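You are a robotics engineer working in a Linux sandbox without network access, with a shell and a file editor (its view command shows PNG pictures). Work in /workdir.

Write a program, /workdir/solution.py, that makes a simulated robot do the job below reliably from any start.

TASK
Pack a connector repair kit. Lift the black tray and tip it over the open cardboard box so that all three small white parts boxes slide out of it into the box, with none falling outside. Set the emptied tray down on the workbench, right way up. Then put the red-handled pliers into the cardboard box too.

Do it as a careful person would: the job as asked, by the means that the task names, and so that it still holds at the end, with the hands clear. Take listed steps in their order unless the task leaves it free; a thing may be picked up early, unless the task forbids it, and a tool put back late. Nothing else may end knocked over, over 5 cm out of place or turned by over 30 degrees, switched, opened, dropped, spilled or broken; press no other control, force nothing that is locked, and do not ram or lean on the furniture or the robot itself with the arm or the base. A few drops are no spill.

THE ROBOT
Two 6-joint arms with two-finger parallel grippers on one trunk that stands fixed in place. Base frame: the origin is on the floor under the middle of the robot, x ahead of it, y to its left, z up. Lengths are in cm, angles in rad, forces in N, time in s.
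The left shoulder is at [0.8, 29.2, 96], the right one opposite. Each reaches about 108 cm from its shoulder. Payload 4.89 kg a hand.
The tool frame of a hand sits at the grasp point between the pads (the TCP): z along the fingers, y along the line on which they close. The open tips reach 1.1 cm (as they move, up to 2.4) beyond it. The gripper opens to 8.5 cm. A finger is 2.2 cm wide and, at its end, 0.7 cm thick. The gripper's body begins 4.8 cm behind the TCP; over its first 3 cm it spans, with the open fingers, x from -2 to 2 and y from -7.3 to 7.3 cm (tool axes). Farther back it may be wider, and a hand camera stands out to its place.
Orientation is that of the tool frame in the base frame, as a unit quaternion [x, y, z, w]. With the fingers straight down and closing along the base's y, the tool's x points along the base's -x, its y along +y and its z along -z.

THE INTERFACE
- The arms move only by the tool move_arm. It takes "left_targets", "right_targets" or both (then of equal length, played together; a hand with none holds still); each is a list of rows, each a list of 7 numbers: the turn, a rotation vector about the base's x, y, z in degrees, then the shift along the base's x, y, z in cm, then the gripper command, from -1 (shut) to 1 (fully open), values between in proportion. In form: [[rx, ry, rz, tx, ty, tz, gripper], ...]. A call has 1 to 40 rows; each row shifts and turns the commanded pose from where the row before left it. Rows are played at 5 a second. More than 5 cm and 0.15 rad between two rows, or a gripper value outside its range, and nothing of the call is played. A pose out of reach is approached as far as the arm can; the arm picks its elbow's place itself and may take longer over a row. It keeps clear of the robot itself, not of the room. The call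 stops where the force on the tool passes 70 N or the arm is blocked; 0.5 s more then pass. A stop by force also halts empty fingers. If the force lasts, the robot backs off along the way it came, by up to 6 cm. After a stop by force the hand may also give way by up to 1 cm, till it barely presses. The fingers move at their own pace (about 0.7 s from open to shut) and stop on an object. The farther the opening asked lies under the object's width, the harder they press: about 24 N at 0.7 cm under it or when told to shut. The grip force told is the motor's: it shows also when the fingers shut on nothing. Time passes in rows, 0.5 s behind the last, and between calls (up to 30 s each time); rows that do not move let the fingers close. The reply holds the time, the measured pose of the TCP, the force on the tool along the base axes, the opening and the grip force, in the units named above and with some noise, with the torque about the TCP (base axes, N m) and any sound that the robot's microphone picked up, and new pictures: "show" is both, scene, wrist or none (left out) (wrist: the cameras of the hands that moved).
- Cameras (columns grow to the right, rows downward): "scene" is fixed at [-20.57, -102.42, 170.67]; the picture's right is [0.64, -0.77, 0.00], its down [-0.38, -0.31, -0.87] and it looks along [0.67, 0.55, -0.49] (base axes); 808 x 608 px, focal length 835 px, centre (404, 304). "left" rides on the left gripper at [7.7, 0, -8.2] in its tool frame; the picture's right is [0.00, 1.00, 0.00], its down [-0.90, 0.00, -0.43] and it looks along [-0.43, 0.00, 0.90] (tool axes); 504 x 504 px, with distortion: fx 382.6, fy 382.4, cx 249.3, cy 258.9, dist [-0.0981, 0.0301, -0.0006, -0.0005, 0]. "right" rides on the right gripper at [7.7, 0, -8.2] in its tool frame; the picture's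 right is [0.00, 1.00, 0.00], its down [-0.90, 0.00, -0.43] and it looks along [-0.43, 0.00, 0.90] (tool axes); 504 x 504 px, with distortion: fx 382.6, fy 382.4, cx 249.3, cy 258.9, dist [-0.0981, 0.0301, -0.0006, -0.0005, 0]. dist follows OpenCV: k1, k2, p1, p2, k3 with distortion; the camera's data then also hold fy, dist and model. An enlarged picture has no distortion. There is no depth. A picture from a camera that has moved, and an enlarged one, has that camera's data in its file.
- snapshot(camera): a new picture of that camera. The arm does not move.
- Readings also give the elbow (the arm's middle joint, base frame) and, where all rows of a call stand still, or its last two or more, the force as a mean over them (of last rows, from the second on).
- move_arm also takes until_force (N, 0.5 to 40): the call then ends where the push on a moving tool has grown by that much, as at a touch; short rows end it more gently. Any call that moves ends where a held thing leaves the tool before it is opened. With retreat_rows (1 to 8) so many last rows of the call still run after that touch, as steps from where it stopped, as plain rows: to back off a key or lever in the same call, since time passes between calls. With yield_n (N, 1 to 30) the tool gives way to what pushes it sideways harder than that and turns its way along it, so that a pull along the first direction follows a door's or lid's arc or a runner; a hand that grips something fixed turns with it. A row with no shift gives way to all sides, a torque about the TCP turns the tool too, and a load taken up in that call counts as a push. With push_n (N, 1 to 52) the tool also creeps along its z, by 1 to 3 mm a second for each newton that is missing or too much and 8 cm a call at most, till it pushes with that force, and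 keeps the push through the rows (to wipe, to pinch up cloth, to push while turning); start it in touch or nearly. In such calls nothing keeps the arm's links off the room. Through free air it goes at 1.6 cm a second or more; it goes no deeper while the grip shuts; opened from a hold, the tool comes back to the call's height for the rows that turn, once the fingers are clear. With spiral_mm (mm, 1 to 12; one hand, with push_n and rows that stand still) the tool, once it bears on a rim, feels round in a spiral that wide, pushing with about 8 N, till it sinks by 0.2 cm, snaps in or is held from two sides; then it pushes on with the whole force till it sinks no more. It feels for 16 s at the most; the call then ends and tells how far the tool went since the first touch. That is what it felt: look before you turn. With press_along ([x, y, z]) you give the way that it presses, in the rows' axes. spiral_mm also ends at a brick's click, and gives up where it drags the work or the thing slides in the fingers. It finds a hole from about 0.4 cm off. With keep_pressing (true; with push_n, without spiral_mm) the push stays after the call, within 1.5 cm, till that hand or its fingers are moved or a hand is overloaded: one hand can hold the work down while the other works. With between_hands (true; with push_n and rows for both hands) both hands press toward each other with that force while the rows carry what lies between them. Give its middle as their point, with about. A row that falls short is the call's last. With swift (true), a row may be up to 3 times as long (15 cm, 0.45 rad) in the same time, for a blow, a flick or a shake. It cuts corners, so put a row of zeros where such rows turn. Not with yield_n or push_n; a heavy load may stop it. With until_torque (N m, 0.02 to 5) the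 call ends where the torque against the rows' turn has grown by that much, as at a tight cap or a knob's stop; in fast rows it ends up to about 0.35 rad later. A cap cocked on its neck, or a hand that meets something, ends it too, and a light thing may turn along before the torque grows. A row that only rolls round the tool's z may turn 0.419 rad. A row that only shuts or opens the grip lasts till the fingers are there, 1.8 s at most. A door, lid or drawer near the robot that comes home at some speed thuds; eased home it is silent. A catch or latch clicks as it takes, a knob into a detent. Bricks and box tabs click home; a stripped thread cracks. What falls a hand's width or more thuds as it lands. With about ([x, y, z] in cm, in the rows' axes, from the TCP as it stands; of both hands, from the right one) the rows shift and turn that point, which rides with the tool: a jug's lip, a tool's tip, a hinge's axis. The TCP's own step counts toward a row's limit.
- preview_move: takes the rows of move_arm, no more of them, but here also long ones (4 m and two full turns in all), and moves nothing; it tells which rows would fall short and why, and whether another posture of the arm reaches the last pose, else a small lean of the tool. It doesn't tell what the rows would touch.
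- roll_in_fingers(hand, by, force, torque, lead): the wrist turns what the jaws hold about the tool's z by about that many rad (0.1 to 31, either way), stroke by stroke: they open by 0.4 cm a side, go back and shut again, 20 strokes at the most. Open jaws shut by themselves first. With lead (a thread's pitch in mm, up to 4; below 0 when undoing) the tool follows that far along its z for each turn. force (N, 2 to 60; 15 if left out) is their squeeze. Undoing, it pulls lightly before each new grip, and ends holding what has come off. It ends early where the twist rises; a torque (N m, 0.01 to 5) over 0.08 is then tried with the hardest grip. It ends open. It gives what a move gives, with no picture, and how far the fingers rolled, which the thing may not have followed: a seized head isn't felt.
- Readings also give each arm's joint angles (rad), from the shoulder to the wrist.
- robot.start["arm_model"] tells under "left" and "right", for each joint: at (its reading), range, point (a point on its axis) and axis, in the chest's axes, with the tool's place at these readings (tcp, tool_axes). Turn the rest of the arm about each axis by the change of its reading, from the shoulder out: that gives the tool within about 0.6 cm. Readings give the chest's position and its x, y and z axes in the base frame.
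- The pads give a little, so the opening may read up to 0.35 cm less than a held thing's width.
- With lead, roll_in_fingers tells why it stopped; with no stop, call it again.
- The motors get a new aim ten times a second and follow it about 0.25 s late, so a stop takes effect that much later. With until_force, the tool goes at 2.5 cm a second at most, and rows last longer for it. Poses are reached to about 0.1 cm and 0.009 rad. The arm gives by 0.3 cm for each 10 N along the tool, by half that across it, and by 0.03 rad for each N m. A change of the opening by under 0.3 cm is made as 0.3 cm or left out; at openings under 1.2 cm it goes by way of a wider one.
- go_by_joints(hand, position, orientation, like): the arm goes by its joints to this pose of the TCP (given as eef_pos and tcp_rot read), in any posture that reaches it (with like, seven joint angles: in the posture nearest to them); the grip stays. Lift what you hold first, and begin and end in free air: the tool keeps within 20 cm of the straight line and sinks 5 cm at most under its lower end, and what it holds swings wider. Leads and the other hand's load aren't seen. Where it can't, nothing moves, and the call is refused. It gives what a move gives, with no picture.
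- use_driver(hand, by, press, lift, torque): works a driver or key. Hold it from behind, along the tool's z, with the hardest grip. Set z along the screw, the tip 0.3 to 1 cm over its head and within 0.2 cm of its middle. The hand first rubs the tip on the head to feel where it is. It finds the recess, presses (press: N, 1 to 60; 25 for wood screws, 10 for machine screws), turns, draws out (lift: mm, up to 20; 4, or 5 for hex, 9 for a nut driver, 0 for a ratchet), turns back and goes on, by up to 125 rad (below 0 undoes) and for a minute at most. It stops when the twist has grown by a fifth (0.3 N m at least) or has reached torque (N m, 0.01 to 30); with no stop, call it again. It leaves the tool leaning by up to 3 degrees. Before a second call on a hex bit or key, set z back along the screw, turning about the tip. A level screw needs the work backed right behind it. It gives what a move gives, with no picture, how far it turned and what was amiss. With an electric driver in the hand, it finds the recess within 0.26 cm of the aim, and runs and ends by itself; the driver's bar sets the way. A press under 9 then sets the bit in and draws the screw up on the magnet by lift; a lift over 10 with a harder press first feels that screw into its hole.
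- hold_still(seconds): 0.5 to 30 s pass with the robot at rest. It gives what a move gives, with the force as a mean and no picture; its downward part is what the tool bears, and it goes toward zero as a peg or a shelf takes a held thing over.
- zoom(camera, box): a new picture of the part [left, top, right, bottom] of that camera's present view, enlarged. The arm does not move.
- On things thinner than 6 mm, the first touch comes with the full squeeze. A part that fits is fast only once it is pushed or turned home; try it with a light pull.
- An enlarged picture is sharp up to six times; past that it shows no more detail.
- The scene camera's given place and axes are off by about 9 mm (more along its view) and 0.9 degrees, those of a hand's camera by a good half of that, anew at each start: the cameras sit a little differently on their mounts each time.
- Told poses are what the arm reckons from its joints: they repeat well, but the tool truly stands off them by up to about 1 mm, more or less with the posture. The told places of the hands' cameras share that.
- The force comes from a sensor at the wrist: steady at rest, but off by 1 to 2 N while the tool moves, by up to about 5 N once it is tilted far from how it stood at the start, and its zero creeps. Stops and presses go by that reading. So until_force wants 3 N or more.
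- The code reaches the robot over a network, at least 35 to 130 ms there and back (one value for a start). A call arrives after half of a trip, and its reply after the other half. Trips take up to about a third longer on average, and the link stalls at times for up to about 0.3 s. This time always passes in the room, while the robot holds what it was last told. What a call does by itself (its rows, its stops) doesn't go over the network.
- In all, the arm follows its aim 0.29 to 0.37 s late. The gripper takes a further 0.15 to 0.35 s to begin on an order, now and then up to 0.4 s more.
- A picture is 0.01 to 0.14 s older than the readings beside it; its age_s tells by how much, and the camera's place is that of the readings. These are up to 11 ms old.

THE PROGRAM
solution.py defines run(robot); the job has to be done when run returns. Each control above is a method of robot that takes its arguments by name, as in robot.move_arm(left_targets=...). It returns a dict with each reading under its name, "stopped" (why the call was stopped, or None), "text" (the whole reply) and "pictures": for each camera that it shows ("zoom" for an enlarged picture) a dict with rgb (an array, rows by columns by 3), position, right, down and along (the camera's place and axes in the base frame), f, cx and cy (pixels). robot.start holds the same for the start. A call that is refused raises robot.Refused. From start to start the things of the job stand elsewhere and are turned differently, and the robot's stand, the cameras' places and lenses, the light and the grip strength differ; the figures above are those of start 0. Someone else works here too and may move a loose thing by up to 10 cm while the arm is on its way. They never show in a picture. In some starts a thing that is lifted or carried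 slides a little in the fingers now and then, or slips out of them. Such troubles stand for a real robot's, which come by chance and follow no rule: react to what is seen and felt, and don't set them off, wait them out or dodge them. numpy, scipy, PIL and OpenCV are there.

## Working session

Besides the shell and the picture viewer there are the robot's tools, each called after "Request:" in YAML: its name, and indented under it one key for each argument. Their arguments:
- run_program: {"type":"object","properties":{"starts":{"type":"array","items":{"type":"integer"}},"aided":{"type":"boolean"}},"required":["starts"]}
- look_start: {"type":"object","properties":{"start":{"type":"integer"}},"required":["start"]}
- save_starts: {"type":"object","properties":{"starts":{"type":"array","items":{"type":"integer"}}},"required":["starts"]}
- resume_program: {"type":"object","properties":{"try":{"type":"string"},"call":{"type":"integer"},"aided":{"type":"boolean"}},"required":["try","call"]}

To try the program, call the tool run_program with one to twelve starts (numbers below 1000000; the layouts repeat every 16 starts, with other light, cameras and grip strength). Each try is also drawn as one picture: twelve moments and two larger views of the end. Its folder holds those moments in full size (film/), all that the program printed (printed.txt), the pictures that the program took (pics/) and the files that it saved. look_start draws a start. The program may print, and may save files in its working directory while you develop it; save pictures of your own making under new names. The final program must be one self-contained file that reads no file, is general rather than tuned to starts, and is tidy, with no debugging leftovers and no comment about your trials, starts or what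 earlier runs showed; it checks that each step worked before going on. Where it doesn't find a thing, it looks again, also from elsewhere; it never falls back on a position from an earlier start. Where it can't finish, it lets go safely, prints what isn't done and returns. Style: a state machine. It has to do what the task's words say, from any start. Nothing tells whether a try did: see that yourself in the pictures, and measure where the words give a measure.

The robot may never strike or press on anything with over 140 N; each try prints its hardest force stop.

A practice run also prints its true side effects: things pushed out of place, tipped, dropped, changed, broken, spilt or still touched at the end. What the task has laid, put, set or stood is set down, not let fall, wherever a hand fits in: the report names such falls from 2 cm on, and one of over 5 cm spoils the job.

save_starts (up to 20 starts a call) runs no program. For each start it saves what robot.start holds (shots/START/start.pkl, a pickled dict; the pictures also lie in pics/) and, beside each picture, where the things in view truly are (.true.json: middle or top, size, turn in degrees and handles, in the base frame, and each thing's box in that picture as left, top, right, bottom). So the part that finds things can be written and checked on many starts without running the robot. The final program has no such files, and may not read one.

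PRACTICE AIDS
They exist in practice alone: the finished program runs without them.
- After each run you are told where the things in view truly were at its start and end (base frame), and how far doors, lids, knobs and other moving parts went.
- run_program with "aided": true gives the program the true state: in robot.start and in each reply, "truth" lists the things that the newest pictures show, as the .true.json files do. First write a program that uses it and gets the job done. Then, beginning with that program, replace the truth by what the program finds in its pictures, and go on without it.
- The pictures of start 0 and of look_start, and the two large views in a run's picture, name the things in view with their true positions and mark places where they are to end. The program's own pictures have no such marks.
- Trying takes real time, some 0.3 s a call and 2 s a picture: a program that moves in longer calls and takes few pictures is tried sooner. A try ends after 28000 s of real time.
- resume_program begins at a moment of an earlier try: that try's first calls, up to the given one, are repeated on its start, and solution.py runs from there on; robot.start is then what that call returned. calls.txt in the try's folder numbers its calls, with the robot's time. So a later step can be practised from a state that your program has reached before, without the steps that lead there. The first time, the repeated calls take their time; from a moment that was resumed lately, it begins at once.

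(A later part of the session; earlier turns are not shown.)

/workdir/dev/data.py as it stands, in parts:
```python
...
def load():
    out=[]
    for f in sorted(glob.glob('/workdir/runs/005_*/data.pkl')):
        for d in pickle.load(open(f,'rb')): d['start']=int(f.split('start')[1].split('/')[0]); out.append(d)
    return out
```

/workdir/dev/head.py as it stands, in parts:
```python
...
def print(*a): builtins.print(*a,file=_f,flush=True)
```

View /tmp/m.png

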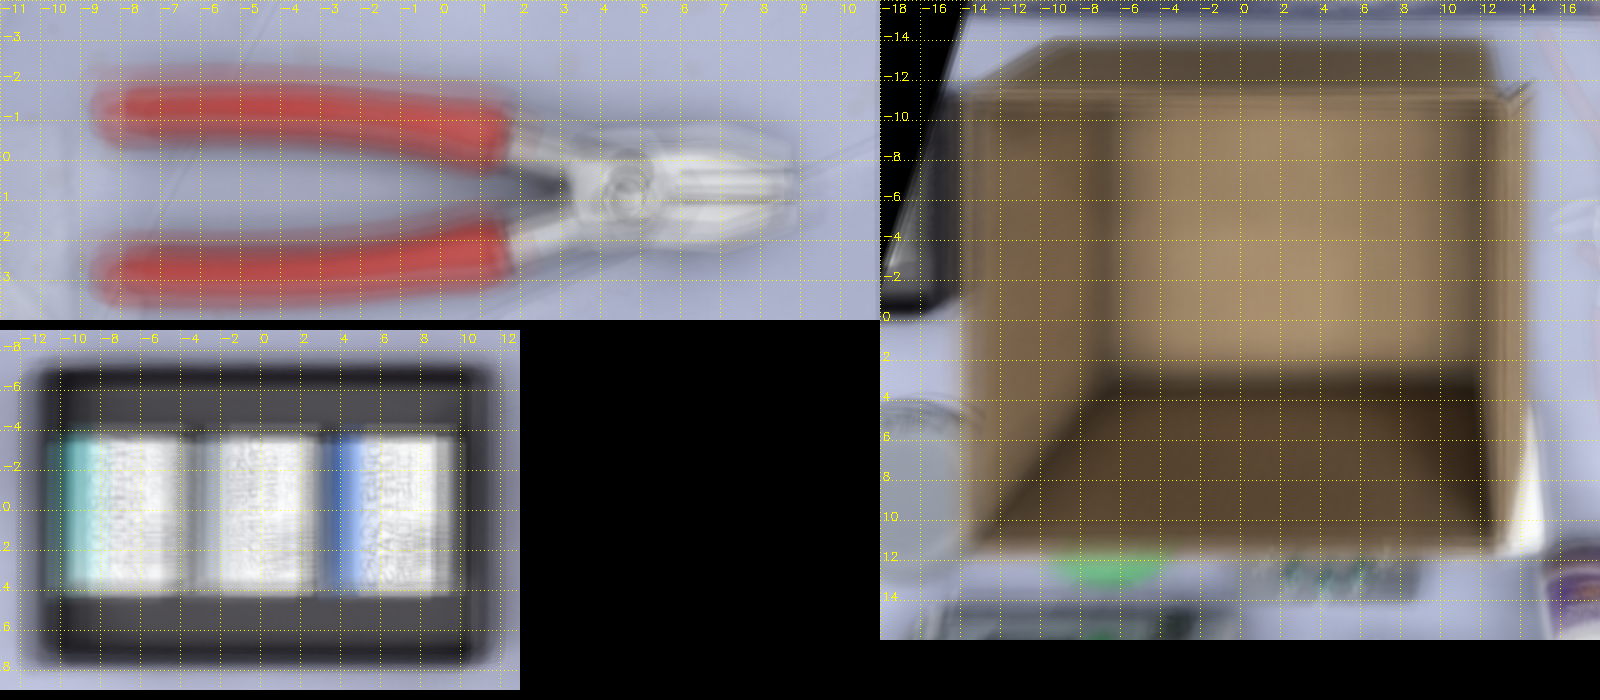

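```bash
mkdir -p /workdir/src; cd /workdir/src; cat > a_head.py <<'EOF'
"""Pack a connector repair kit.

The left hand pinches the black tray by its far long wall, tips the three parts boxes into the
cardboard box and sets the tray down again.  The right hand watches the box meanwhile and then
lays the pliers into it.  All things are found in the pictures of the hand cameras.

Lengths are in cm, angles in rad, forces in N.  A place on the bench is (x, y, yaw), with yaw the
direction of the thing's long axis; a pose of a hand is (position, rotation matrix).
"""
from collections import namedtuple

import cv2
import numpy as np
from scipy.spatial.transform import Rotation

# The workplace and the sizes of the things.
BENCH_Z = 75.0
BENCH_AREA = (52.0, 108.0, -100.0, 75.0)  # x and y range that is searched
TRAY_LENGTH, TRAY_WIDTH, TRAY_HEIGHT, TRAY_WALL = 22.5, 15.0, 3.0, 0.35
BOX_LENGTH, BOX_WIDTH, BOX_HEIGHT, BOX_WALL = 27.8, 23.6, 16.0, 0.7
FLAP_OUT, FLAP_DROP = 1.5, 8.0  # the flaps hang down outside the walls
RIM_Z = BENCH_Z + BOX_HEIGHT
PART_SIZE = (7.5, 5.5, 3.5)
# Middle line of one handle of the pliers, from their middle; the jaws point along +x.
HANDLE_LINE = np.array([[-8.0, 2.05], [-5.0, 2.05], [-2.0, 1.85], [0.0, 1.55], [1.1, 1.3]])
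HANDLE_RADIUS = 0.68
PLIERS_HALF_LENGTH = 8.7

EOF
cat > b_geom.py <<'EOF'

# ------------------------------------------------------------------------------------ geometry

def turn(axis, angle):
    """Rotation matrix about 'x', 'y', 'z' or a unit vector."""
    if isinstance(axis, str):
        axis = np.eye(3)["xyz".index(axis)]
    return Rotation.from_rotvec(np.asarray(axis) * angle).as_matrix()


def wrap(angle, period=2 * np.pi):
    return (angle + period / 2) % period - period / 2


def heading(yaw):
    return np.array([np.cos(yaw), np.sin(yaw)])


def to_base(place, points):
    """Points (x, y[, z]) given in the frame of a place, in the base frame."""
    out = np.array(points, float)
    out[..., :2] = out[..., :2] @ turn("z", place[2])[:2, :2].T + place[:2]
    return out


def to_local(place, points):
    out = np.array(points, float)
    out[..., :2] = (out[..., :2] - place[:2]) @ turn("z", place[2])[:2, :2]
    return out


def at_height(xy, z):
    xy = np.asarray(xy, float)
    return np.concatenate([xy[..., :2], np.full(xy.shape[:-1] + (1,), z)], -1)


def corners(length, width, z):
    return at_height(np.array([[1, 1], [-1, 1], [-1, -1], [1, -1]]) * [length / 2, width / 2], z)


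def lattice(xs, ys):
    return np.stack(np.meshgrid(xs, ys, indexing="ij"), -1)


def rectangle_distance(points, length, width):
    """Signed distance to a rectangle about the origin, below zero inside."""
    over = np.abs(points[..., :2]) - [length / 2, width / 2]
    return np.linalg.norm(np.maximum(over, 0), axis=-1) + np.minimum(over.max(-1), 0)


def handle_distance(points):
    """Signed distance to the handles of the pliers, in their frame."""
    along = np.clip(points[..., 0], HANDLE_LINE[0, 0], HANDLE_LINE[-1, 0])
    across = np.abs(points[..., 1]) - np.interp(along, *HANDLE_LINE.T)
    return np.hypot(points[..., 0] - along, across) - HANDLE_RADIUS


def polygon_edge(polygon, spacing):
    """Evenly spread points on an anticlockwise polygon, and their outward normals."""
    points, normals = [], []
    for a, b in zip(polygon, np.roll(polygon, -1, 0)):
        length = np.linalg.norm(b - a)
        count = int(length / spacing)
        if count:
            points.append(a + np.outer((np.arange(count) + 0.5) / count, b - a))
            normals.append(np.tile([b[1] - a[1], a[0] - b[0]], (count, 1)) / length)
    return np.vstack(points), np.vstack(normals)


def moved(old, new, distance, angle, period=np.pi):
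    return (np.linalg.norm(new[:2] - old[:2]) > distance
            or abs(wrap(new[2] - old[2], period)) > angle)

EOF
cat > c_vision.py <<'EOF'

# -------------------------------------------------------------------------------------- seeing

def soft_step(value, edge, width):
    return 0.5 + 0.5 * np.tanh((value - edge) / width)


class View:
    """One picture, with its colours taken relative to the bench top's."""

    def __init__(self, picture, opening=None, tint=None):
        self.picture = picture
        self.eye = np.asarray(picture["position"], float)
        log = np.log(cv2.GaussianBlur(picture["rgb"].astype(np.float32), (0, 0), 0.7) + 6)
        self.light = log.mean(2)
        self.usable = self.beside_fingers(opening)
        chroma = log[..., :1] - log[..., 1:]
        self.tint = self.bench_tint(chroma) if tint is None else tint
        over_green, over_blue = np.moveaxis(chroma - self.tint, -1, 0)
        self.warm = over_blue
        self.red = soft_step(over_green, 0.55, 0.15) * soft_step(over_blue - over_green, 0.5, -0.15)
        self.brown = (soft_step(over_blue, 0.36, 0.1) * soft_step(over_green, 0.5, -0.1)
                      * soft_step(over_green, -0.05, 0.05))
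        bench = (np.hypot(over_green, over_blue) < 0.1) & self.usable
        level = np.percentile(self.light[bench if bench.mean() > 0.02 else self.usable], 70)
        self.dark = soft_step(self.light, level - 0.6, -0.2)

    def beside_fingers(self, opening):
        """The pixels of a hand camera that the fingers cannot cover."""
        rows, columns = np.indices(self.light.shape)
        if opening is None:
            return rows >= 0
        below = (rows - self.picture["cy"]) / self.picture["f"]
        aside = np.abs(columns - self.picture["cx"]) / self.picture["f"]
        return (below < 0.11) | (aside < 0.35) if opening > 8 else below < 0.05

    def bench_tint(self, chroma):
        """The commonest colour among the lighter, nearly grey parts of the bench."""
        x0, x1, y0, y1 = BENCH_AREA
        points = at_height(lattice(np.arange(x0, x1, 0.5), np.arange(y0, y1, 0.5)), BENCH_Z)
        light, green, blue = (self.sample(layer, points).ravel()
                              for layer in (self.light, chroma[..., 0], chroma[..., 1]))
        keep = (light > np.nanmedian(light)) & (light < np.log(250))
        bins = np.arange(-0.7, 0.16, 0.01)
        counts = np.histogram2d(green[keep], blue[keep], (bins, bins))[0]
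        counts = cv2.GaussianBlur(counts, (0, 0), 1.5)
        return bins[list(np.unravel_index(counts.argmax(), counts.shape))] + 0.005

    def pixels(self, points):
        p = self.picture
        ray = np.asarray(points, float) - self.eye
        depth = np.maximum(ray @ p["along"], 1e-3)
        x, y = np.clip(ray @ p["right"] / depth, -2, 2), np.clip(ray @ p["down"] / depth, -2, 2)
        k1, k2, p1, p2, k3 = p.get("dist", np.zeros(5))
        r2 = x * x + y * y
        radial = 1 + r2 * (k1 + r2 * (k2 + r2 * k3))
        column = p["f"] * (x * radial + 2 * p1 * x * y + p2 * (r2 + 2 * x * x)) + p["cx"]
        row = p.get("fy", p["f"]) * (y * radial + p1 * (r2 + 2 * y * y) + 2 * p2 * x * y) + p["cy"]
        return column.astype(np.float32), row.astype(np.float32)

    def sample(self, layer, points):
        """A layer's values where these points of the base frame show; NaN where they don't."""
        column, row = (np.atleast_2d(a) for a in self.pixels(points))
        masked = np.where(self.usable, layer, np.nan).astype(np.float32)
        values = cv2.remap(masked, column, row, cv2.INTER_LINEAR, borderValue=np.nan)
        return values.reshape(np.shape(points)[:-1])

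    def onto(self, points, z):
        """Where the sight lines to these points meet the height z."""
        ray = points - self.eye
        return (self.eye + ray * (z - self.eye[2]) / ray[..., 2:])[..., :2]


# support: the share of the visible outline that lies on an edge; seen: the share that is visible.
Fit = namedtuple("Fit", "place support seen")


def fit_outline(view, layer, outline, place, z, reaches, contrast):
    """Shift and turn a thing until its outline lies where the layer drops from inside to outside."""
    place, swell = np.array(place, float), 0.0
    for reach in reaches:
        points, normals = outline(place)
        arms = points - place[:2]
        steps = np.arange(-reach - 0.3, reach + 0.35, 0.1)
        lines = (points + swell * arms)[:, None] + steps[:, None] * normals[:, None]
        profiles = view.sample(layer, at_height(lines, z))
        seen = ~np.isnan(profiles[:, len(steps) // 2])
        drops = np.nan_to_num(sum(profiles[:, i:i - 6] - profiles[:, 6 - i:len(steps) - i]
                                  for i in range(3)) / 3)
        best = (drops * (1 - 0.3 * np.abs(steps[3:-3]) / reach)).argmax(1)
        offsets = steps[3:-3][best]
        found = seen & (drops[np.arange(len(best)), best] > contrast)
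        if found.sum() < 10:
            return Fit(place, 0.0, seen.mean())
        lever = normals[:, 1] * arms[:, 0] - normals[:, 0] * arms[:, 1]
        slopes = np.column_stack([normals, lever, (normals * arms).sum(1)])
        misses = offsets
        for width in (reach, reach / 2, reach / 4):
            weights = found / (1 + (misses / width) ** 2) ** 2
            matrix = slopes.T @ (slopes * weights[:, None]) + np.diag([0.2, 0.2, 5, 100])
            change = np.linalg.solve(matrix, slopes.T @ (weights * offsets) - [0, 0, 0, 100 * swell])
            misses = offsets - slopes @ change
        place += change[:3]
        swell = np.clip(swell + change[3], -0.07, 0.07)
    return Fit(place, (found & (np.abs(misses) < 0.45)).sum() / seen.sum(), seen.mean())


def silhouette(view, solid, z):
    """The outline function of a convex solid, as the view sees it at the height z."""
    def outline(place):
        flat = view.onto(to_base(place, solid), z).astype(np.float32)
        return polygon_edge(cv2.convexHull(flat)[:, 0].astype(float), 0.5)
    return outline


def best_matches(view, layer, heights, shape, cell, yaws, count=4):
    """Likely places of a flat shape, given by its function (1 on it, -1 round it, else 0)."""
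    x0, x1, y0, y1 = BENCH_AREA
    grid = lattice(np.arange(x0, x1, cell), np.arange(y0, y1, cell))
    layers = [view.sample(layer, at_height(grid, z)) for z in heights]
    plan = np.nan_to_num(2 * np.fmin.reduce(layers) - 1)
    span = np.arange(-round(22 / cell), round(22 / cell) + 1) * cell
    scores = []
    for yaw in yaws:
        mask = shape(to_local(np.array([0, 0, yaw]), lattice(span, span)))
        kernel = (mask > 0) / (mask > 0).sum() - (mask < 0) / (mask < 0).sum()
        scores.append(cv2.filter2D(plan, -1, kernel / 2, borderType=cv2.BORDER_CONSTANT))
    score, best_yaw = np.max(scores, 0), np.asarray(yaws)[np.argmax(scores, 0)]
    places = []
    while len(places) < count and score.max() > 0.3:
        index = np.unravel_index(score.argmax(), score.shape)
        places.append(np.append(grid[index], best_yaw[index]))
        score[np.linalg.norm(grid - grid[index], axis=-1) < 5] = 0
    return places


def bands(distance, inner, outer):
    return (((inner[0] < distance) & (distance < inner[1])).astype(float)
            - ((outer[0] < distance) & (distance < outer[1])))


def best_fit(fits, support, seen):
    good = [fit for fit in fits if fit.support >= support and fit.seen >= seen]
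    return max(good, key=lambda fit: fit.support * fit.seen).place if good else None


TRAY_SOLID = np.vstack([corners(TRAY_LENGTH, TRAY_WIDTH, BENCH_Z + TRAY_HEIGHT),
                        corners(TRAY_LENGTH - 0.4, TRAY_WIDTH - 0.4, BENCH_Z + 0.3)])
BOX_SOLID = np.vstack([corners(BOX_LENGTH, BOX_WIDTH, RIM_Z),
                       corners(BOX_LENGTH + 2 * FLAP_OUT, BOX_WIDTH - 1, RIM_Z - FLAP_DROP),
                       corners(BOX_LENGTH - 1, BOX_WIDTH + 2 * FLAP_OUT, RIM_Z - FLAP_DROP),
                       corners(BOX_LENGTH - 0.8, BOX_WIDTH - 0.8, BENCH_Z)])
HALF_TURN = np.radians(np.arange(0, 180, 10))


def fit_tray(view, place, reaches=(2.0, 1.0, 0.6, 0.6)):
    z = BENCH_Z + TRAY_HEIGHT
    return fit_outline(view, -view.light, silhouette(view, TRAY_SOLID, z), place, z, reaches, 0.35)


def fit_box(view, place, reaches=(4.0, 2.5, 1.5, 0.8, 0.8)):
    outline = silhouette(view, BOX_SOLID, RIM_Z)
    return fit_outline(view, view.brown, outline, place, RIM_Z, reaches, 0.3)


def fit_pliers(view, place, z=BENCH_Z + 0.8, reaches=(1.2, 0.8, 0.5, 0.5)):
    ends = np.radians(np.arange(-90, 91, 45))
    cap = HANDLE_RADIUS * np.column_stack([np.cos(ends), np.sin(ends)])
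    side = np.array([0, HANDLE_RADIUS])
    handle = np.vstack([HANDLE_LINE[1:-1] - side, HANDLE_LINE[-1] + cap,
                        HANDLE_LINE[-2:0:-1] + side, HANDLE_LINE[0] - cap])

    def outline(place):
        edges = [polygon_edge(to_base(place, polygon), 0.25)
                 for polygon in (handle, handle[::-1] * [1, -1])]
        return [np.vstack(parts) for parts in zip(*edges)]
    return fit_outline(view, view.red, outline, place, z, reaches, 0.3)


def find_tray(view):
    def shape(points):
        return bands(rectangle_distance(points, TRAY_LENGTH, TRAY_WIDTH), (-1.6, 0), (0.8, 2.8))
    places = best_matches(view, view.dark, (BENCH_Z + 1, BENCH_Z + 3), shape, 0.5, HALF_TURN)
    return best_fit([fit_tray(view, place) for place in places], 0.75, 0.6)


def find_box(view):
    def shape(points):
        return bands(rectangle_distance(points, BOX_LENGTH, BOX_WIDTH), (-3.5, -0.5), (1.5, 4.5))
    places = best_matches(view, view.brown, (BENCH_Z, RIM_Z), shape, 0.5, HALF_TURN)
    return best_fit([fit_box(view, place) for place in places], 0.65, 0.55)


def find_pliers(view, z=BENCH_Z + 0.8):
    """The two red handles give the line of the pliers, the steel head tells which way they point."""
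    def shape(points):
        return bands(handle_distance(points), (-1, 0), (0.4, 1.4))

    def head_detail(place):
        patch = at_height(to_base(place, lattice(np.arange(2.5, 8, 0.2), np.arange(-2, 2.1, 0.2))), z)
        changes = np.abs(np.diff(view.sample(view.light, patch), axis=1))
        return np.nanmean(changes) if np.isfinite(changes).mean() > 0.3 else 0.02

    fits = []
    handles_middle = HANDLE_LINE[[0, -1], 0].mean()
    for place in best_matches(view, view.red, (z,), shape, 0.4, np.radians(np.arange(0, 360, 8)), 2):
        reverse = np.append(to_base(place, [2 * handles_middle, 0]), place[2] + np.pi)
        both = [fit_pliers(view, guess, z) for guess in (place, reverse)]
        fits.append(max(both, key=lambda fit: fit.support ** 2 * head_detail(fit.place)))
    return best_fit(fits, 0.6, 0.6)

EOF
cd ../dev; cat > tv.py <<'EOF'
import sys,time,pickle,json,glob,numpy as np, data
exec(''.join(open(f).read() for f in sorted(glob.glob('/workdir/src/[abc]_*.py'))))
def truth(T,name):
    t=[t for t in T if t['name']==name]
    if not t: return None
    t=t[0]; p=np.array([*t['centre'][:2],np.radians(t['yaw'])])
    if name=='pliers': p[:2]=to_base(p,[0,0.75])
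    return p
def err(p,t,per=np.pi):
    return None if p is None else np.r_[to_local(t,p[:2]),np.degrees(wrap(p[2]-t[2],per))]
if __name__=='__main__':
  D=data.load(); tint={}; res={}; t0=time.time()
  for d in D:
    k=(d['start'],d['cam']); v=View(d['pic'],d['width'],tint.get(k)); tint[k]=v.tint
    for name,find,fit,per in [('black tray',find_tray,fit_tray,np.pi),('open cardboard box',find_box,fit_box,np.pi),('pliers',find_pliers,fit_pliers,2*np.pi)]:
        T=[t for e in D if e['start']==d['start'] for t in e['truth']]; t=truth(T,name)
        p=find(v); f=fit(v,t+[0.4,-0.4,0.02])
        res.setdefault((name,d['name']),[]).append((err(p,t,per),f.support,f.seen,err(f.place,t,per)))
  print(time.time()-t0, len(D))
  np.set_printoptions(precision=2,suppress=True)
  for k in sorted(res):
    r=res[k]; E=np.array([e[0] for e in r if e[0] is not None]); S=np.array([e[1:3] for e in r])
    if len(E): print(k,len(E),'mean',E.mean(0),'sd',E.std(0),'max',np.abs(E).max(0),'sup',S.min(0),S.mean(0))
    elif S[:,1].min()>0.15: E=np.array([e[3] for e in r]); print(k,'fit only mean',E.mean(0),'sd',E.std(0),'max',np.abs(E).max(0),'sup',S.min(0),S.mean(0))
EOF
python3 tv.py
```

```text
65.90481781959534 120
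('black tray', 'box') fit only mean [ 0.37 -0.47  0.2 ] sd [0.81 0.33 0.35] max [1.71 0.94 0.77] sup [0.97 0.25] [1.   0.27]
('black tray', 'box_side') fit only mean [ 0.61 -0.31 -0.33] sd [0.73 0.45 0.38] max [2.1  0.84 0.85] sup [0.32 1.  ] [0.38 1.  ]
('black tray', 'surveyL') 12 mean [ 0.14 -0.09  0.03] sd [0.48 0.76 0.22] max [0.82 1.32 0.47] sup [1. 1.] [1. 1.]
('black tray', 'tray_hi') 12 mean [0.06 0.17 0.03] sd [0.61 0.36 0.26] max [1.08 0.67 0.47] sup [1. 1.] [1. 1.]
('black tray', 'tray_mid') 7 mean [-0.42  0.15  0.07] sd [0.34 0.24 0.26] max [0.86 0.41 0.56] sup [0.79 0.46] [0.97 0.61]
('open cardboard box', 'box') 12 mean [-0.06 -0.07  0.04] sd [0.46 0.31 0.32] max [0.92 0.61 0.78] sup [0.91 1.  ] [0.94 1.  ]
('open cardboard box', 'box_side') 12 mean [ 0.11  0.76 22.15] sd [ 0.54  1.72 39.09] max [ 1.09  4.31 89.97] sup [0.91 0.76] [0.92 0.79]
('open cardboard box', 'surveyL') fit only mean [ 0.14  0.22 -0.72] sd [0.78 1.02 0.45] max [1.49 1.75 1.29] sup [0.99 0.33] [1.   0.41]
('open cardboard box', 'surveyR') fit only mean [-0.24 -0.08  0.4 ] sd [0.71 0.44 0.37] max [1.41 1.02 1.27] sup [0.82 0.18] [0.96 0.33]
('pliers', 'box') 9 mean [ 0.33 -0.12  0.37] sd [0.48 0.44 0.47] max [0.93 0.74 1.13] sup [0. 0.] [0.88 0.81]
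('pliers', 'box_side') 8 mean [0.29 0.24 0.31] sd [0.4  0.29 0.58] max [0.93 0.64 1.13] sup [0. 0.] [0.65 0.67]
('pliers', 'pl_hi') 12 mean [ 0.29 -0.03  0.11] sd [0.25 0.36 0.52] max [0.7  0.57 0.86] sup [0.93 1.  ] [0.98 1.  ]
('pliers', 'pl_lo') 12 mean [0.32 0.02 0.07] sd [0.34 0.26 0.41] max [0.99 0.41 0.76] sup [0.92 1.  ] [0.98 1.  ]
('pliers', 'pl_mid') 12 mean [0.25 0.03 0.1 ] sd [0.29 0.29 0.4 ] max [0.88 0.46 0.77] sup [0.94 1.  ] [0.98 1.  ]
('pliers', 'surveyR') 12 mean [ 0.31 -0.07  0.11] sd [0.33 0.54 0.66] max [1.11 1.09 1.06] sup [0.9  0.93] [0.95 0.99]
```

```bash
cd /workdir/src; python3 - <<'EOF'
s=open('c_vision.py').read()
s=s.replace('''# support: the share of the visible outline that lies on an edge; seen: the share that is visible.
Fit = namedtuple("Fit", "place support seen")''','''# support: the share of the visible outline that lies on an edge; weakest: the same for the worst
# of the four sides; seen: the share of the outline that is visible.
Fit = namedtuple("Fit", "place support weakest seen")''')
s=s.replace("return Fit(place, 0.0, seen.mean())","return Fit(place, 0.0, 0.0, seen.mean())")
s=s.replace('''    return Fit(place, (found & (np.abs(misses) < 0.45)).sum() / seen.sum(), seen.mean())
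''','''    agrees = (found & (np.abs(misses) < 0.45))[seen]
    sides = np.round((np.arctan2(*normals[seen].T[::-1]) - place[2]) / (np.pi / 2)) % 4
    shares = [agrees[sides == side].mean() for side in range(4) if (sides == side).sum() >= 6]
    return Fit(place, agrees.mean(), min(shares, default=0.0), seen.mean())
''')
s=s.replace('''    return best_fit([fit_box(view, place) for place in places], 0.65, 0.55)''','''    fits = [fit_box(view, place + [0, 0, quarter]) for place in places for quarter in (0, np.pi / 2)]
    return best_fit([fit for fit in fits if fit.weakest > 0.3], 0.65, 0.8)''')
s+='''
def parts_in_tray(view, tray):
    """How many parts boxes the light area inside the tray amounts to."""
    cell = 0.25
    inside = lattice(np.arange(-10.2, 10.3, cell), np.arange(-6.5, 6.6, cell))
    dark = view.sample(view.dark, at_height(to_base(tray, inside), BENCH_Z + TRAY_HEIGHT))
    return (dark < 0.05).sum() * cell ** 2 / (PART_SIZE[0] * PART_SIZE[1])


BOX_CELL = 0.25
BOX_FLOOR = lattice(np.arange(-13, 13.1, BOX_CELL), np.arange(-11, 11.1, BOX_CELL))


def contents_of_box(view, box):
    """Which cells of BOX_FLOOR hold something that is not cardboard, at the parts' height."""
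    points = at_height(to_base(box, BOX_FLOOR), BENCH_Z + PART_SIZE[2] + 0.5)
    warm = view.sample(view.warm, points)
    at_rim = rectangle_distance(to_local(box, view.onto(points, RIM_Z)), BOX_LENGTH, BOX_WIDTH)
    in_sight = (at_rim < -BOX_WALL) & ~np.isnan(warm)
    if not in_sight.any():
        return in_sight
    pale = in_sight & (warm < np.percentile(warm[in_sight], 65) - 0.2)
    return cv2.morphologyEx(pale.astype(np.uint8), cv2.MORPH_OPEN, np.ones((3, 3), np.uint8)) > 0

'''
open('c_vision.py','w').write(s)
EOF
cat > d_hand.py <<'EOF'

# -------------------------------------------------------------------------------------- moving

FINGERS_DOWN = np.diag([-1.0, 1.0, -1.0])
FULL_OPENING = 8.5
CAMERA_MOUNT = np.array([7.7, 0.0, -8.2])
CLEAR_SIGHT = 0.22  # from the tool's z to the middle of what the fingers leave of the picture
ARM_LENGTH, WRIST_ASIDE, WRIST_LINK, TOOL_LENGTH = 81.7, 13.3, 10.0, 24.2
TRAVEL_Z = 104.0  # an empty hand crosses the bench no lower than this
# Balls (tool x, y, z, radius) that enclose a half-open hand.
HAND_BALLS = np.array([[0, 3.6, 0.5, 1.3], [0, -3.6, 0.5, 1.3], [0, 4.9, -5, 1.9], [0, -4.9, -5, 1.9],
                       [0, 0, -10, 4.3], [0, 0, -15, 4.5], [7.7, 0, -8.5, 3.2]])


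class Setback(Exception):
    """A step did not work out; the state machine looks again and repeats it."""


class Slipped(Setback):
    """The held thing has left the fingers."""


def pose_at(position, yaw=0.0, lean=(0.0, 0.0)):
    return np.array([*position, *lean, yaw], float)


def axes_of(pose):
    return Rotation.from_rotvec([*pose[3:5], 0]).as_matrix() @ turn("z", pose[5]) @ FINGERS_DOWN


def raised(pose, height):
    return pose + [0, 0, height, 0, 0, 0]


def lean_toward(yaw, angle):
    """The lean that swings the fingertips toward this heading."""
    return angle * heading(yaw - np.pi / 2)


def tip_reach(opening):
    """How far the fingertips stand beyond the TCP."""
    return np.sqrt(5.7 ** 2 - (opening / 2 - 0.55) ** 2) - 3.27


def camera_pose(eye, target, yaw):
    """The pose from which the hand camera, at `eye`, has `target` in the clear part of its view."""
    sight = np.asarray(target, float) - eye
    sight /= np.linalg.norm(sight)
    ahead = np.arctan2(sight[:2] @ heading(yaw), -sight[2]) - CLEAR_SIGHT
    aside = np.arcsin(sight[:2] @ heading(yaw + np.pi / 2))
    pose = pose_at(eye, yaw, lean_toward(yaw, ahead) + lean_toward(yaw + np.pi / 2, aside))
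    pose[:3] -= axes_of(pose) @ CAMERA_MOUNT
    return pose


def gap_to_box(pose, box):
    """The least distance between a hand and the walls and flaps of the cardboard box."""
    centres = to_local(box, pose[:3] + HAND_BALLS[:, :3] @ axes_of(pose).T)
    plan = rectangle_distance(centres, BOX_LENGTH, BOX_WIDTH)
    plan = np.maximum.reduce([plan - FLAP_OUT, -plan - BOX_WALL, np.zeros(len(plan))])
    return (np.hypot(plan, np.maximum(centres[:, 2] - RIM_Z, 0)) - HAND_BALLS[:, 3]).min()


class Hand:
    """One arm with its gripper and camera.  `readings` is shared and kept up to date."""

    def __init__(self, robot, side, readings):
        self.robot, self.side, self.readings = robot, side, readings
        self.base = np.add(readings["chest position"], readings["arm_model"][side]["point"][0])
        self.asked_opening = FULL_OPENING
        self.held_width = None
        self.tint = None

    @property
    def pose(self):
        axes = Rotation.from_quat(self.readings[self.side + "_tcp_rot"]).as_matrix()
        _, _, z, w = Rotation.from_matrix(axes @ FINGERS_DOWN).as_quat()
        yaw = wrap(2 * np.arctan2(z, w))
        lean = Rotation.from_matrix(axes @ FINGERS_DOWN @ turn("z", -yaw)).as_rotvec()
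        return pose_at(self.readings[self.side + "_eef_pos"], yaw, lean[:2])

    @property
    def opening(self):
        return self.readings[self.side + "_gripper_width"]

    def spare_reach(self, pose):
        """How much farther the arm could stretch at this pose."""
        along = axes_of(pose)[:, 2]
        wrist = pose[:3] - TOOL_LENGTH * along - self.base
        bearing = np.arctan2(wrist[1], wrist[0]) + np.sign(self.base[1]) * np.arcsin(
            min(1.0, WRIST_ASIDE / np.linalg.norm(wrist[:2])))
        link = np.cross(along, [*heading(bearing + np.pi / 2), 0])
        wrist -= WRIST_LINK * link / np.linalg.norm(link)
        return ARM_LENGTH - np.hypot(wrist[:2] @ heading(bearing), wrist[2])

    def within_reach(self, pose, spare=2.0):
        """The pose, drawn toward the robot as far as the arm needs."""
        pose = pose.copy()
        inward = (self.base - pose[:3])[:2]
        for _ in range(80):
            if self.spare_reach(pose) >= spare:
                break
            pose[:2] += 0.5 * inward / np.linalg.norm(inward)
        return pose

    def play(self, rows, **options):
        """Send rows of turns and shifts; returns why the arm stopped early, or None."""
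        grip = 2 * self.asked_opening / FULL_OPENING - 1
        rows = [[*map(float, row), grip] for row in rows]
        for first in range(0, len(rows), 40):
            reply = self.robot.move_arm(**{self.side + "_targets": rows[first:first + 40]}, **options)
            self.readings.update(reply)
            self.check_hold()
            if reply["stopped"]:
                return reply["stopped"]
        return None

    def rows_through(self, poses, step, swing):
        rows, last = [], self.pose
        for pose in poses:
            change = pose - last
            count = max(np.linalg.norm(change[:3]) / step, np.linalg.norm(change[3:]) / swing)
            stops = np.linspace(last, pose, max(int(np.ceil(count)), 1) + 1)
            for a, b in zip(stops, stops[1:]):
                rotation = Rotation.from_matrix(axes_of(b) @ axes_of(a).T).as_rotvec(degrees=True)
                rows.append([*rotation, *(b - a)[:3]])
            last = pose
        return rows

    def move(self, *poses, step=4.0, swing=0.12):
        """Go through these poses in free air, and check that the hand arrived."""
        stopped = self.play(self.rows_through(poses, step, swing) + [np.zeros(6)])
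        miss = self.pose - poses[-1]
        if np.linalg.norm(miss[:3]) > 1.5 or np.linalg.norm(miss[3:]) > 0.08:
            raise Setback(f"the {self.side} hand did not arrive ({stopped})")

    def feel(self, *poses, force, step=0.5):
        """Go slowly through these poses; True if the hand met something on the way."""
        return self.play(self.rows_through(poses, step, 0.03), until_force=force) is not None

    def travel(self, pose, height=TRAVEL_Z):
        """Go to a pose by way of a safe height."""
        here = self.pose
        if min(here[2], pose[2]) >= height:
            return self.move(pose)
        overhead = [self.within_reach(raised(p, max(height - p[2], 0))) for p in (here, pose)]
        return self.move(*overhead, pose)

    def open_to(self, opening):
        self.asked_opening, self.held_width = opening, None
        self.play([np.zeros(6)] * 2)

    def grip(self, least, most):
        """Shut the fingers; True if they stopped on something of the expected width."""
        self.open_to(0.0)
        if least < self.opening < most:
            self.held_width = self.opening
        return self.held_width is not None

    def check_hold(self):
        if self.held_width is not None and self.opening < 0.4 * self.held_width:
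            self.held_width = None
            raise Slipped(f"the {self.side} hand lost what it held")

    def load(self):
        """The downward force on the hand at rest."""
        reply = self.robot.hold_still(seconds=0.5)
        self.readings.update(reply)
        self.check_hold()
        return -reply[self.side + "_mean force"][2]

    def look(self):
        picture = self.robot.snapshot(camera=self.side)["pictures"][self.side]
        view = View(picture, self.opening, self.tint)
        self.tint = view.tint
        return view

    def look_from(self, eye, target, yaw=0.0):
        if self.held_width is None:
            if self.pose[2] < TRAVEL_Z - 10:
                self.move(self.within_reach(raised(self.pose, TRAVEL_Z - self.pose[2])))
            self.asked_opening = FULL_OPENING
        self.travel(self.within_reach(camera_pose(np.asarray(eye, float), target, yaw)))
        return self.look()

EOF
cat > e_job.py <<'EOF'

# ------------------------------------------------------------------------------------- the job

TRAY_RIM_Z = BENCH_Z + TRAY_HEIGHT
WALL_OPENING = 2.5  # lets one finger pass between the tray's wall and the parts boxes
CARRY_Z = RIM_Z + 7.0  # of the tray's rim, on the way to the box
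# Tilt of the tray (degrees), and its lip's offset beyond the box's middle and height over the rim.
# The wrist hangs low when the tray is upright, which sets the height.
POUR_PATH = np.array([[40, -6, 8], [65, -1.5, 9.5], [90, 3, 11], [108, 3, 11], [120, 3, 15]], float)
PLIERS_GRIP = 0.4  # along the pliers from their middle: the front of the handles, near the balance
PLIERS_OPENING = 6.6
PLIERS_CARRY_Z = RIM_Z + 11.0
MOST_VISITS = 7  # of any one state


class Job:
    """The state machine.  Each state is a method that returns the next state."""

    def __init__(self, robot):
        readings = dict(robot.start)
        self.left, self.right = Hand(robot, "left", readings), Hand(robot, "right", readings)
        self.tray = self.box = self.pliers = None
        self.pinch = None  # the pose in which the left hand took the tray
        self.contents = None
        self.open_items = ["the parts boxes are not all in the cardboard box",
                           "the emptied tray is not set down",
                           "the pliers are not in the cardboard box"]

    def run(self):
        state, visits = self.survey, {}
        while state is not None:
            visits[state] = visits.get(state, 0) + 1
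            if visits[state] > MOST_VISITS:
                return self.give_up(f"{state.__name__} kept failing")
            try:
                state = state()
            except Slipped as slip:
                print(f"{state.__name__}: {slip}")
                state = self.grip_pliers if state in (self.grip_pliers, self.lay_pliers) else self.grip_tray
            except Setback as setback:
                print(f"{state.__name__}: {setback}")
        print("Done.")

    def give_up(self, reason):
        print("Not done:", reason, self.open_items)

    # ---- looking

    def rest(self, hand):
        """Draw a hand back to where it overlooks its half of the bench."""
        y = hand.base[1] * 0.75
        return hand.look_from((54, y, 132), (76, y, BENCH_Z))

    def search(self, hand, find, guess, name):
        """Look for a thing where it was last seen, then all along the hand's part of the bench."""
        if guess is not None:
            for back, height in ((7, 114), (16, 128)):
                target = at_height(guess, BENCH_Z)
                place = find(hand.look_from((guess[0] - back, guess[1], height), target))
                if place is not None:
                    return place
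        for offset in (-10, -32, 14):
            y = hand.base[1] + np.sign(hand.base[1]) * offset
            place = find(hand.look_from((56, y, 132), (78, y, BENCH_Z)))
            if place is not None:
                return place
        raise Setback(f"{name} not found")

    def look_into_box(self):
        """Find the box from above with the right hand and note what lies in it."""
        guesses = [] if self.box is None else [self.box[:2]]
        for x, y in guesses + [(76, -8), (76, -28), (76, 8)]:
            for _ in range(2):
                view = self.right.look_from((x - 11, y - 3, 127), (x, y, RIM_Z))
                box = find_box(view)
                if box is None:
                    break
                self.box, self.contents = box, contents_of_box(view, box)
                if np.hypot(box[0] - x, box[1] - y) < 4:
                    break
                x, y = box[:2]
            if box is not None:
                return view
        raise Setback("cardboard box not found")

    def watch_box(self, hand):
        """Put a hand beside the box, out of the other's way, with the box in its view."""
        side = np.sign(hand.base[1])
        eye = (self.box[0] - 12, self.box[1] + side * 36, 130)
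        return hand.look_from(eye, at_height(self.box, RIM_Z - 2), -side * np.radians(70))

    def box_has_moved(self, hand, view=None):
        """Check the box's place with the watching hand, and take over a new one."""
        view = view or hand.look()
        fit = fit_box(view, self.box, (2.5, 1.5, 0.8))
        if fit.support > 0.55 and fit.weakest > 0.25 and not moved(self.box, fit.place, 2.0, 0.1):
            return False
        box = find_box(view)
        if box is None:
            raise Setback("cardboard box out of sight")
        has_moved, self.box = moved(self.box, box, 2.0, 0.1), box
        return has_moved

    # ---- the tray

    def survey(self):
        self.tray = find_tray(self.rest(self.left))
        self.pliers = find_pliers(self.rest(self.right))
        self.look_into_box()
        self.watch_box(self.right)
        return self.grip_tray

    def pinch_pose(self, tray, height):
        """Over the middle of the tray's far long wall."""
        outward = wrap(tray[2] + np.pi / 2, np.pi)
        wall = tray[:2] + (TRAY_WIDTH - TRAY_WALL) / 2 * heading(outward)
        return pose_at(at_height(wall, height), outward + np.pi / 2)

    def tray_pose(self, lip, outward, tilt):
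        """The left hand's pose that puts the middle of the tray's free long edge at `lip`."""
        lean = lean_toward(outward, tilt)
        held = at_height((TRAY_WIDTH - TRAY_WALL) * heading(outward), self.pinch[2] - TRAY_RIM_Z)
        return pose_at(lip + Rotation.from_rotvec([*lean, 0]).apply(held), outward + np.pi / 2, lean)

    def grip_tray(self):
        hand = self.left
        self.tray = self.search(hand, find_tray, self.tray, "tray")
        hand.travel(self.pinch_pose(self.tray, TRAY_RIM_Z + 5.5))
        fit = fit_tray(hand.look(), self.tray)
        if fit.weakest < 0.5 or moved(self.tray, fit.place, 2.5, 0.1):
            raise Setback("the tray is no longer where it was seen")
        self.tray = fit.place
        hand.asked_opening = WALL_OPENING
        hand.move(self.pinch_pose(self.tray, TRAY_RIM_Z + 4.5), step=0.4)
        on_floor = BENCH_Z + TRAY_WALL + tip_reach(WALL_OPENING)
        hand.feel(self.pinch_pose(self.tray, on_floor - 1.0), force=4.0)
        if hand.pose[2] > on_floor + 1.0:
            raise Setback("a finger landed on something")
        hand.move(raised(hand.pose, 0.3))
        empty = hand.load()
        if not hand.grip(0.12, 0.8):
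            hand.open_to(WALL_OPENING)
            raise Setback("the tray's wall is not between the fingers")
        self.pinch = hand.pose
        hand.move(raised(self.pinch, 3.0), step=1.0)
        print("tray weighs", hand.load() - empty)
        return self.tip_tray

    def pour_poses(self, tilts):
        outward = wrap(self.box[2] + np.pi / 2, np.pi)
        poses = []
        for tilt in tilts:
            beyond, over = (np.interp(tilt, POUR_PATH[:, 0], POUR_PATH[:, i]) for i in (1, 2))
            lip = at_height(self.box[:2] + beyond * heading(outward), RIM_Z + over)
            poses.append(self.tray_pose(lip, outward, np.radians(tilt)))
        return poses

    def carry_poses(self):
        """From over the tray's place on the bench to the start of the pour."""
        start = self.left.within_reach(raised(self.pinch, CARRY_Z - TRAY_RIM_Z))
        end = self.pour_poses(POUR_PATH[:1, 0])[0]
        return [self.left.within_reach(pose, 1.0) for pose in np.linspace(start, end, 9)]

    def tip_tray(self):
        hand = self.left
        self.box_has_moved(self.right)
        hand.move(*self.carry_poses(), step=2.5, swing=0.08)
        hand.move(*self.pour_poses([40, 52, 65, 78, 88]), step=2.5, swing=0.08)
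        while self.box_has_moved(self.right):
            self.watch_box(self.right)
            hand.move(*self.pour_poses([88]), step=2.0, swing=0.08)
        hand.move(*self.pour_poses([96, 102, 108]), swing=0.025)
        hand.move(*self.pour_poses([114, 120]), swing=0.05)
        hand.move(*self.pour_poses([108, 90, 78, 65, 52, 40]), step=3.0, swing=0.1)
        return self.set_tray_down

    def set_tray_down(self):
        hand = self.left
        hand.move(*self.carry_poses()[::-1], raised(self.pinch, 3.0), step=3.0, swing=0.1)
        hand.feel(raised(self.pinch, -1.5), force=4.0)
        print("set down at", hand.pose[2] - self.pinch[2])
        hand.open_to(WALL_OPENING)
        hand.move(raised(hand.pose, 6.0), step=2.0)
        return self.check_tray

    def check_tray(self):
        view = self.left.look_from((self.tray[0] - 7, self.tray[1], 114), at_height(self.tray, BENCH_Z))
        tray = find_tray(view)
        print("parts in tray", parts_in_tray(view, tray))
        self.look_into_box()
        print("in box", self.contents.sum() * BOX_CELL ** 2)
        self.watch_box(self.left)
        return self.grip_pliers

    # ---- the pliers

    def pliers_pose(self, pliers, height):
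        """Across the handles, with the hand camera on the side where it has room."""
        position = at_height(to_base(pliers, [PLIERS_GRIP, 0]), BENCH_Z + 2.3)
        poses = [pose_at(position, wrap(pliers[2] + half)) for half in (0, np.pi)]
        best = min((pose for pose in poses if abs(pose[5]) < 2.45),
                   key=lambda pose: abs(pose[5]) - min(gap_to_box(pose, self.box), 3.0))
        return raised(best, height - best[2])

    def grip_pliers(self):
        hand = self.right
        self.pliers = self.search(hand, find_pliers, self.pliers, "pliers")
        above = self.pliers_pose(self.pliers, BENCH_Z + 7.0)
        hand.travel(above)
        fit = fit_pliers(hand.look(), self.pliers)
        if fit.support < 0.6 or moved(self.pliers, fit.place, 2.0, 0.12, 2 * np.pi):
            raise Setback("the pliers are no longer where they were seen")
        above[:2] = to_base(fit.place, [PLIERS_GRIP, 0])
        above[5] += wrap(fit.place[2] - self.pliers[2])
        self.pliers = fit.place
        hand.asked_opening = PLIERS_OPENING
        hand.move(raised(above, -2.0), step=0.7)
        on_bench = BENCH_Z + tip_reach(PLIERS_OPENING)
        hand.feel(raised(above, on_bench - 1.0 - above[2]), force=4.0)
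        if hand.pose[2] > on_bench + 0.8:
            raise Setback("a finger landed on something")
        hand.move(raised(hand.pose, 0.5))
        empty = hand.load()
        if not hand.grip(3.0, 5.6):
            hand.open_to(PLIERS_OPENING)
            raise Setback("the pliers are not between the fingers")
        self.grip_height = hand.pose[2] - BENCH_Z
        hand.move(raised(hand.pose, 3.0), step=1.0)
        print("pliers weigh", hand.load() - empty)
        hand.look()
        return self.lay_pliers

    def resting_poses(self):
        """Poses in which the pliers would lie flat in the box, the best first."""
        hand = self.right
        forward = np.sign(np.cos(hand.pose[5] - self.pliers[2]))
        along, across = np.arange(-9, 8.5, 0.5), np.arange(-2, 2.1, 0.5)
        taken = self.contents.astype(np.float32)
        options = []
        for slant in np.radians([0, -12, 12, -24, 24]):
            yaw = np.sign(hand.pose[5] or 1) * np.pi / 2
            yaw += wrap(self.box[2] - yaw, np.pi) + slant
            for spot in lattice(np.arange(-3, 3.1), np.arange(-5, 5.1)).reshape(-1, 2):
                position = to_base(self.box, spot)
                pose = pose_at(at_height(position, BENCH_Z + 3), yaw)
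                lying = np.append(position, yaw + (forward < 0) * np.pi)
                under = to_local(self.box, to_base(lying, lattice(along, across)))
                gap = min(gap_to_box(pose, self.box),
                          -rectangle_distance(under, BOX_LENGTH, BOX_WIDTH).max() - BOX_WALL)
                if gap < 1.5:
                    continue
                cells = np.round((under - BOX_FLOOR[0, 0]) / BOX_CELL).astype(int)
                borne = taken[cells[..., 0], cells[..., 1]]
                support = min(borne[along < -2].mean(), borne[along > 2].mean()) + borne.mean()
                options.append((support + 0.08 * min(gap, 4) - 0.2 * abs(slant), pose))
        return [pose for _, pose in sorted(options, key=lambda option: -option[0])]

    def lay_pliers(self):
        hand = self.right
        self.box_has_moved(self.left)
        pose = self.resting_poses()[0]
        overhead = hand.within_reach(raised(pose, PLIERS_CARRY_Z - pose[2]), 1.0)
        hand.move(hand.within_reach(raised(hand.pose, PLIERS_CARRY_Z - hand.pose[2])), overhead,
                  step=3.0, swing=0.1)
        self.box_has_moved(self.left)
        hand.look()
        hand.move(raised(pose, RIM_Z + 5 - pose[2]), step=2.0)
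        hand.feel(raised(pose, -2.0), force=4.0)
        print("touch at", hand.pose[2] - self.grip_height - BENCH_Z)
        hand.look()
        hand.open_to(hand.opening + 1.6)
        hand.move(raised(hand.pose, 5.0), step=1.5)
        hand.move(overhead, step=3.0)
        return self.check_box

    def check_box(self):
        self.rest(self.left)
        view = self.look_into_box()
        print("pliers", find_pliers(view, BENCH_Z + 4.5), self.box)
        self.rest(self.right)
        return None


def run(robot):
    Job(robot).run()
EOF
cat > ../dev/wrap.py <<'EOF'


# ---- development wrapper
import builtins as _b, pickle as _pk, sys as _sys, traceback as _tb
_log = open('log.txt', 'w')
def print(*a): _b.print('>>', *a, file=_log, flush=True)
class _Spy:
    def __init__(s, robot):
        s._r = robot; s.start = robot.start; s.Refused = robot.Refused; s.n = 0; s.last = {}; s.pics = []
    def __getattr__(s, name):
        f = getattr(s._r, name)
        def call(**k):
            r = f(**k); s.n += 1
            fr = _sys._getframe(1); names = []
            while fr and fr.f_code.co_name != 'run':
                names.append(fr.f_code.co_name); fr = fr.f_back
            line = f"{s.n} {'<'.join(n for n in names if n not in ('play','call'))} "
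            hs = ['left'] if 'left_targets' in k else ['right'] if 'right_targets' in k else ['left', 'right'] if name == 'hold_still' else []
            for h in hs:
                line += f"t={r['t']} {h[0]} {r[h+'_eef_pos']} F{r.get(h+'_mean force') or r[h+'_wrist_force']} T{r[h+'_wrist_torque']} w{r[h+'_gripper_width']} "
            if r.get('stopped'): line += 'STOP ' + r['stopped'][:110]
            if r.get('heard'): line += ' HEARD ' + str(r['heard'])
            for c, p in (r.get('pictures') or {}).items():
                s.pics.append(dict(n=s.n, name=names, cam=c, pic=p, truth=r.get('truth')))
            pb = [(t['centre'], t['tilt']) for t in r.get('truth') or [] if t['name'] == 'parts box']
            for t in r.get('truth') or []:
                if t['name'] in ('black tray', 'pliers', 'open cardboard box'):
                    v = (t['centre'], t['yaw'], t['tilt'])
                    if s.last.get(t['name']) != v: line += f"\n      {t['name']} {v}"
                    s.last[t['name']] = v
            if len(pb) == 3 and pb != s.last.get('pb'): line += f"\n      parts {pb}"; s.last['pb'] = pb
            _b.print(line, file=_log, flush=True)
            return r
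        return call
_run = run
def run(robot):
    spy = _Spy(robot)
    try: _run(spy)
    except Exception: print(_tb.format_exc()); raise
    finally: _pk.dump(spy.pics, open('pics.pkl', 'wb'))
EOF
cat > ../dev/build.sh <<'EOF'
#!/bin/bash
cd /workdir; cat src/[a-e]_*.py > solution.py; [ "$1" = final ] || cat dev/wrap.py >> solution.py; python3 -m py_compile solution.py && echo built
EOF
chmod +x ../dev/build.sh; ../dev/build.sh
```

```text
built
```

Request:
run_program:
  starts: [1]
  aided: true

```text
start 1: the program ran to its end; ended at 86 s after 70 calls; force stops 0; side effects: none; picture: runs/006_start1/film.png
truly, at the start (base frame, cm): black tray middle [82.0, 30.0, 76.5], turned -90.0 degrees; open cardboard box middle [83.7, -5.2, 83.0], turned -90.0 degrees; parts box middle [82.0, 36.5, 77.1], turned 0.0 degrees; parts box middle [82.0, 30.0, 77.1], turned 0.0 degrees; parts box middle [82.0, 23.5, 77.1], turned 0.0 degrees; workbench top [82.5, -27.0, 75.0], turned -90.0 degrees; pliers middle [81.9, -31.7, 75.8], turned 74.0 degrees
truly, at the end (base frame, cm): black tray middle [82.0, 30.0, 76.5], turned -90.0 degrees; open cardboard box middle [83.7, -5.2, 83.0], turned -90.0 degrees; parts box middle [82.0, 36.5, 77.1], turned 0.0 degrees; parts box middle [82.0, 30.0, 77.1], turned 0.0 degrees; parts box middle [82.0, 23.5, 77.1], turned 0.0 degrees; pliers middle [81.9, -31.7, 75.8], turned 74.0 degrees
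truly, parts that move: water spray bottle trigger turns from 0 (shut) to 20 (open) degrees: -0 at the start, -0 to -0 on the way, -0 at the end
```

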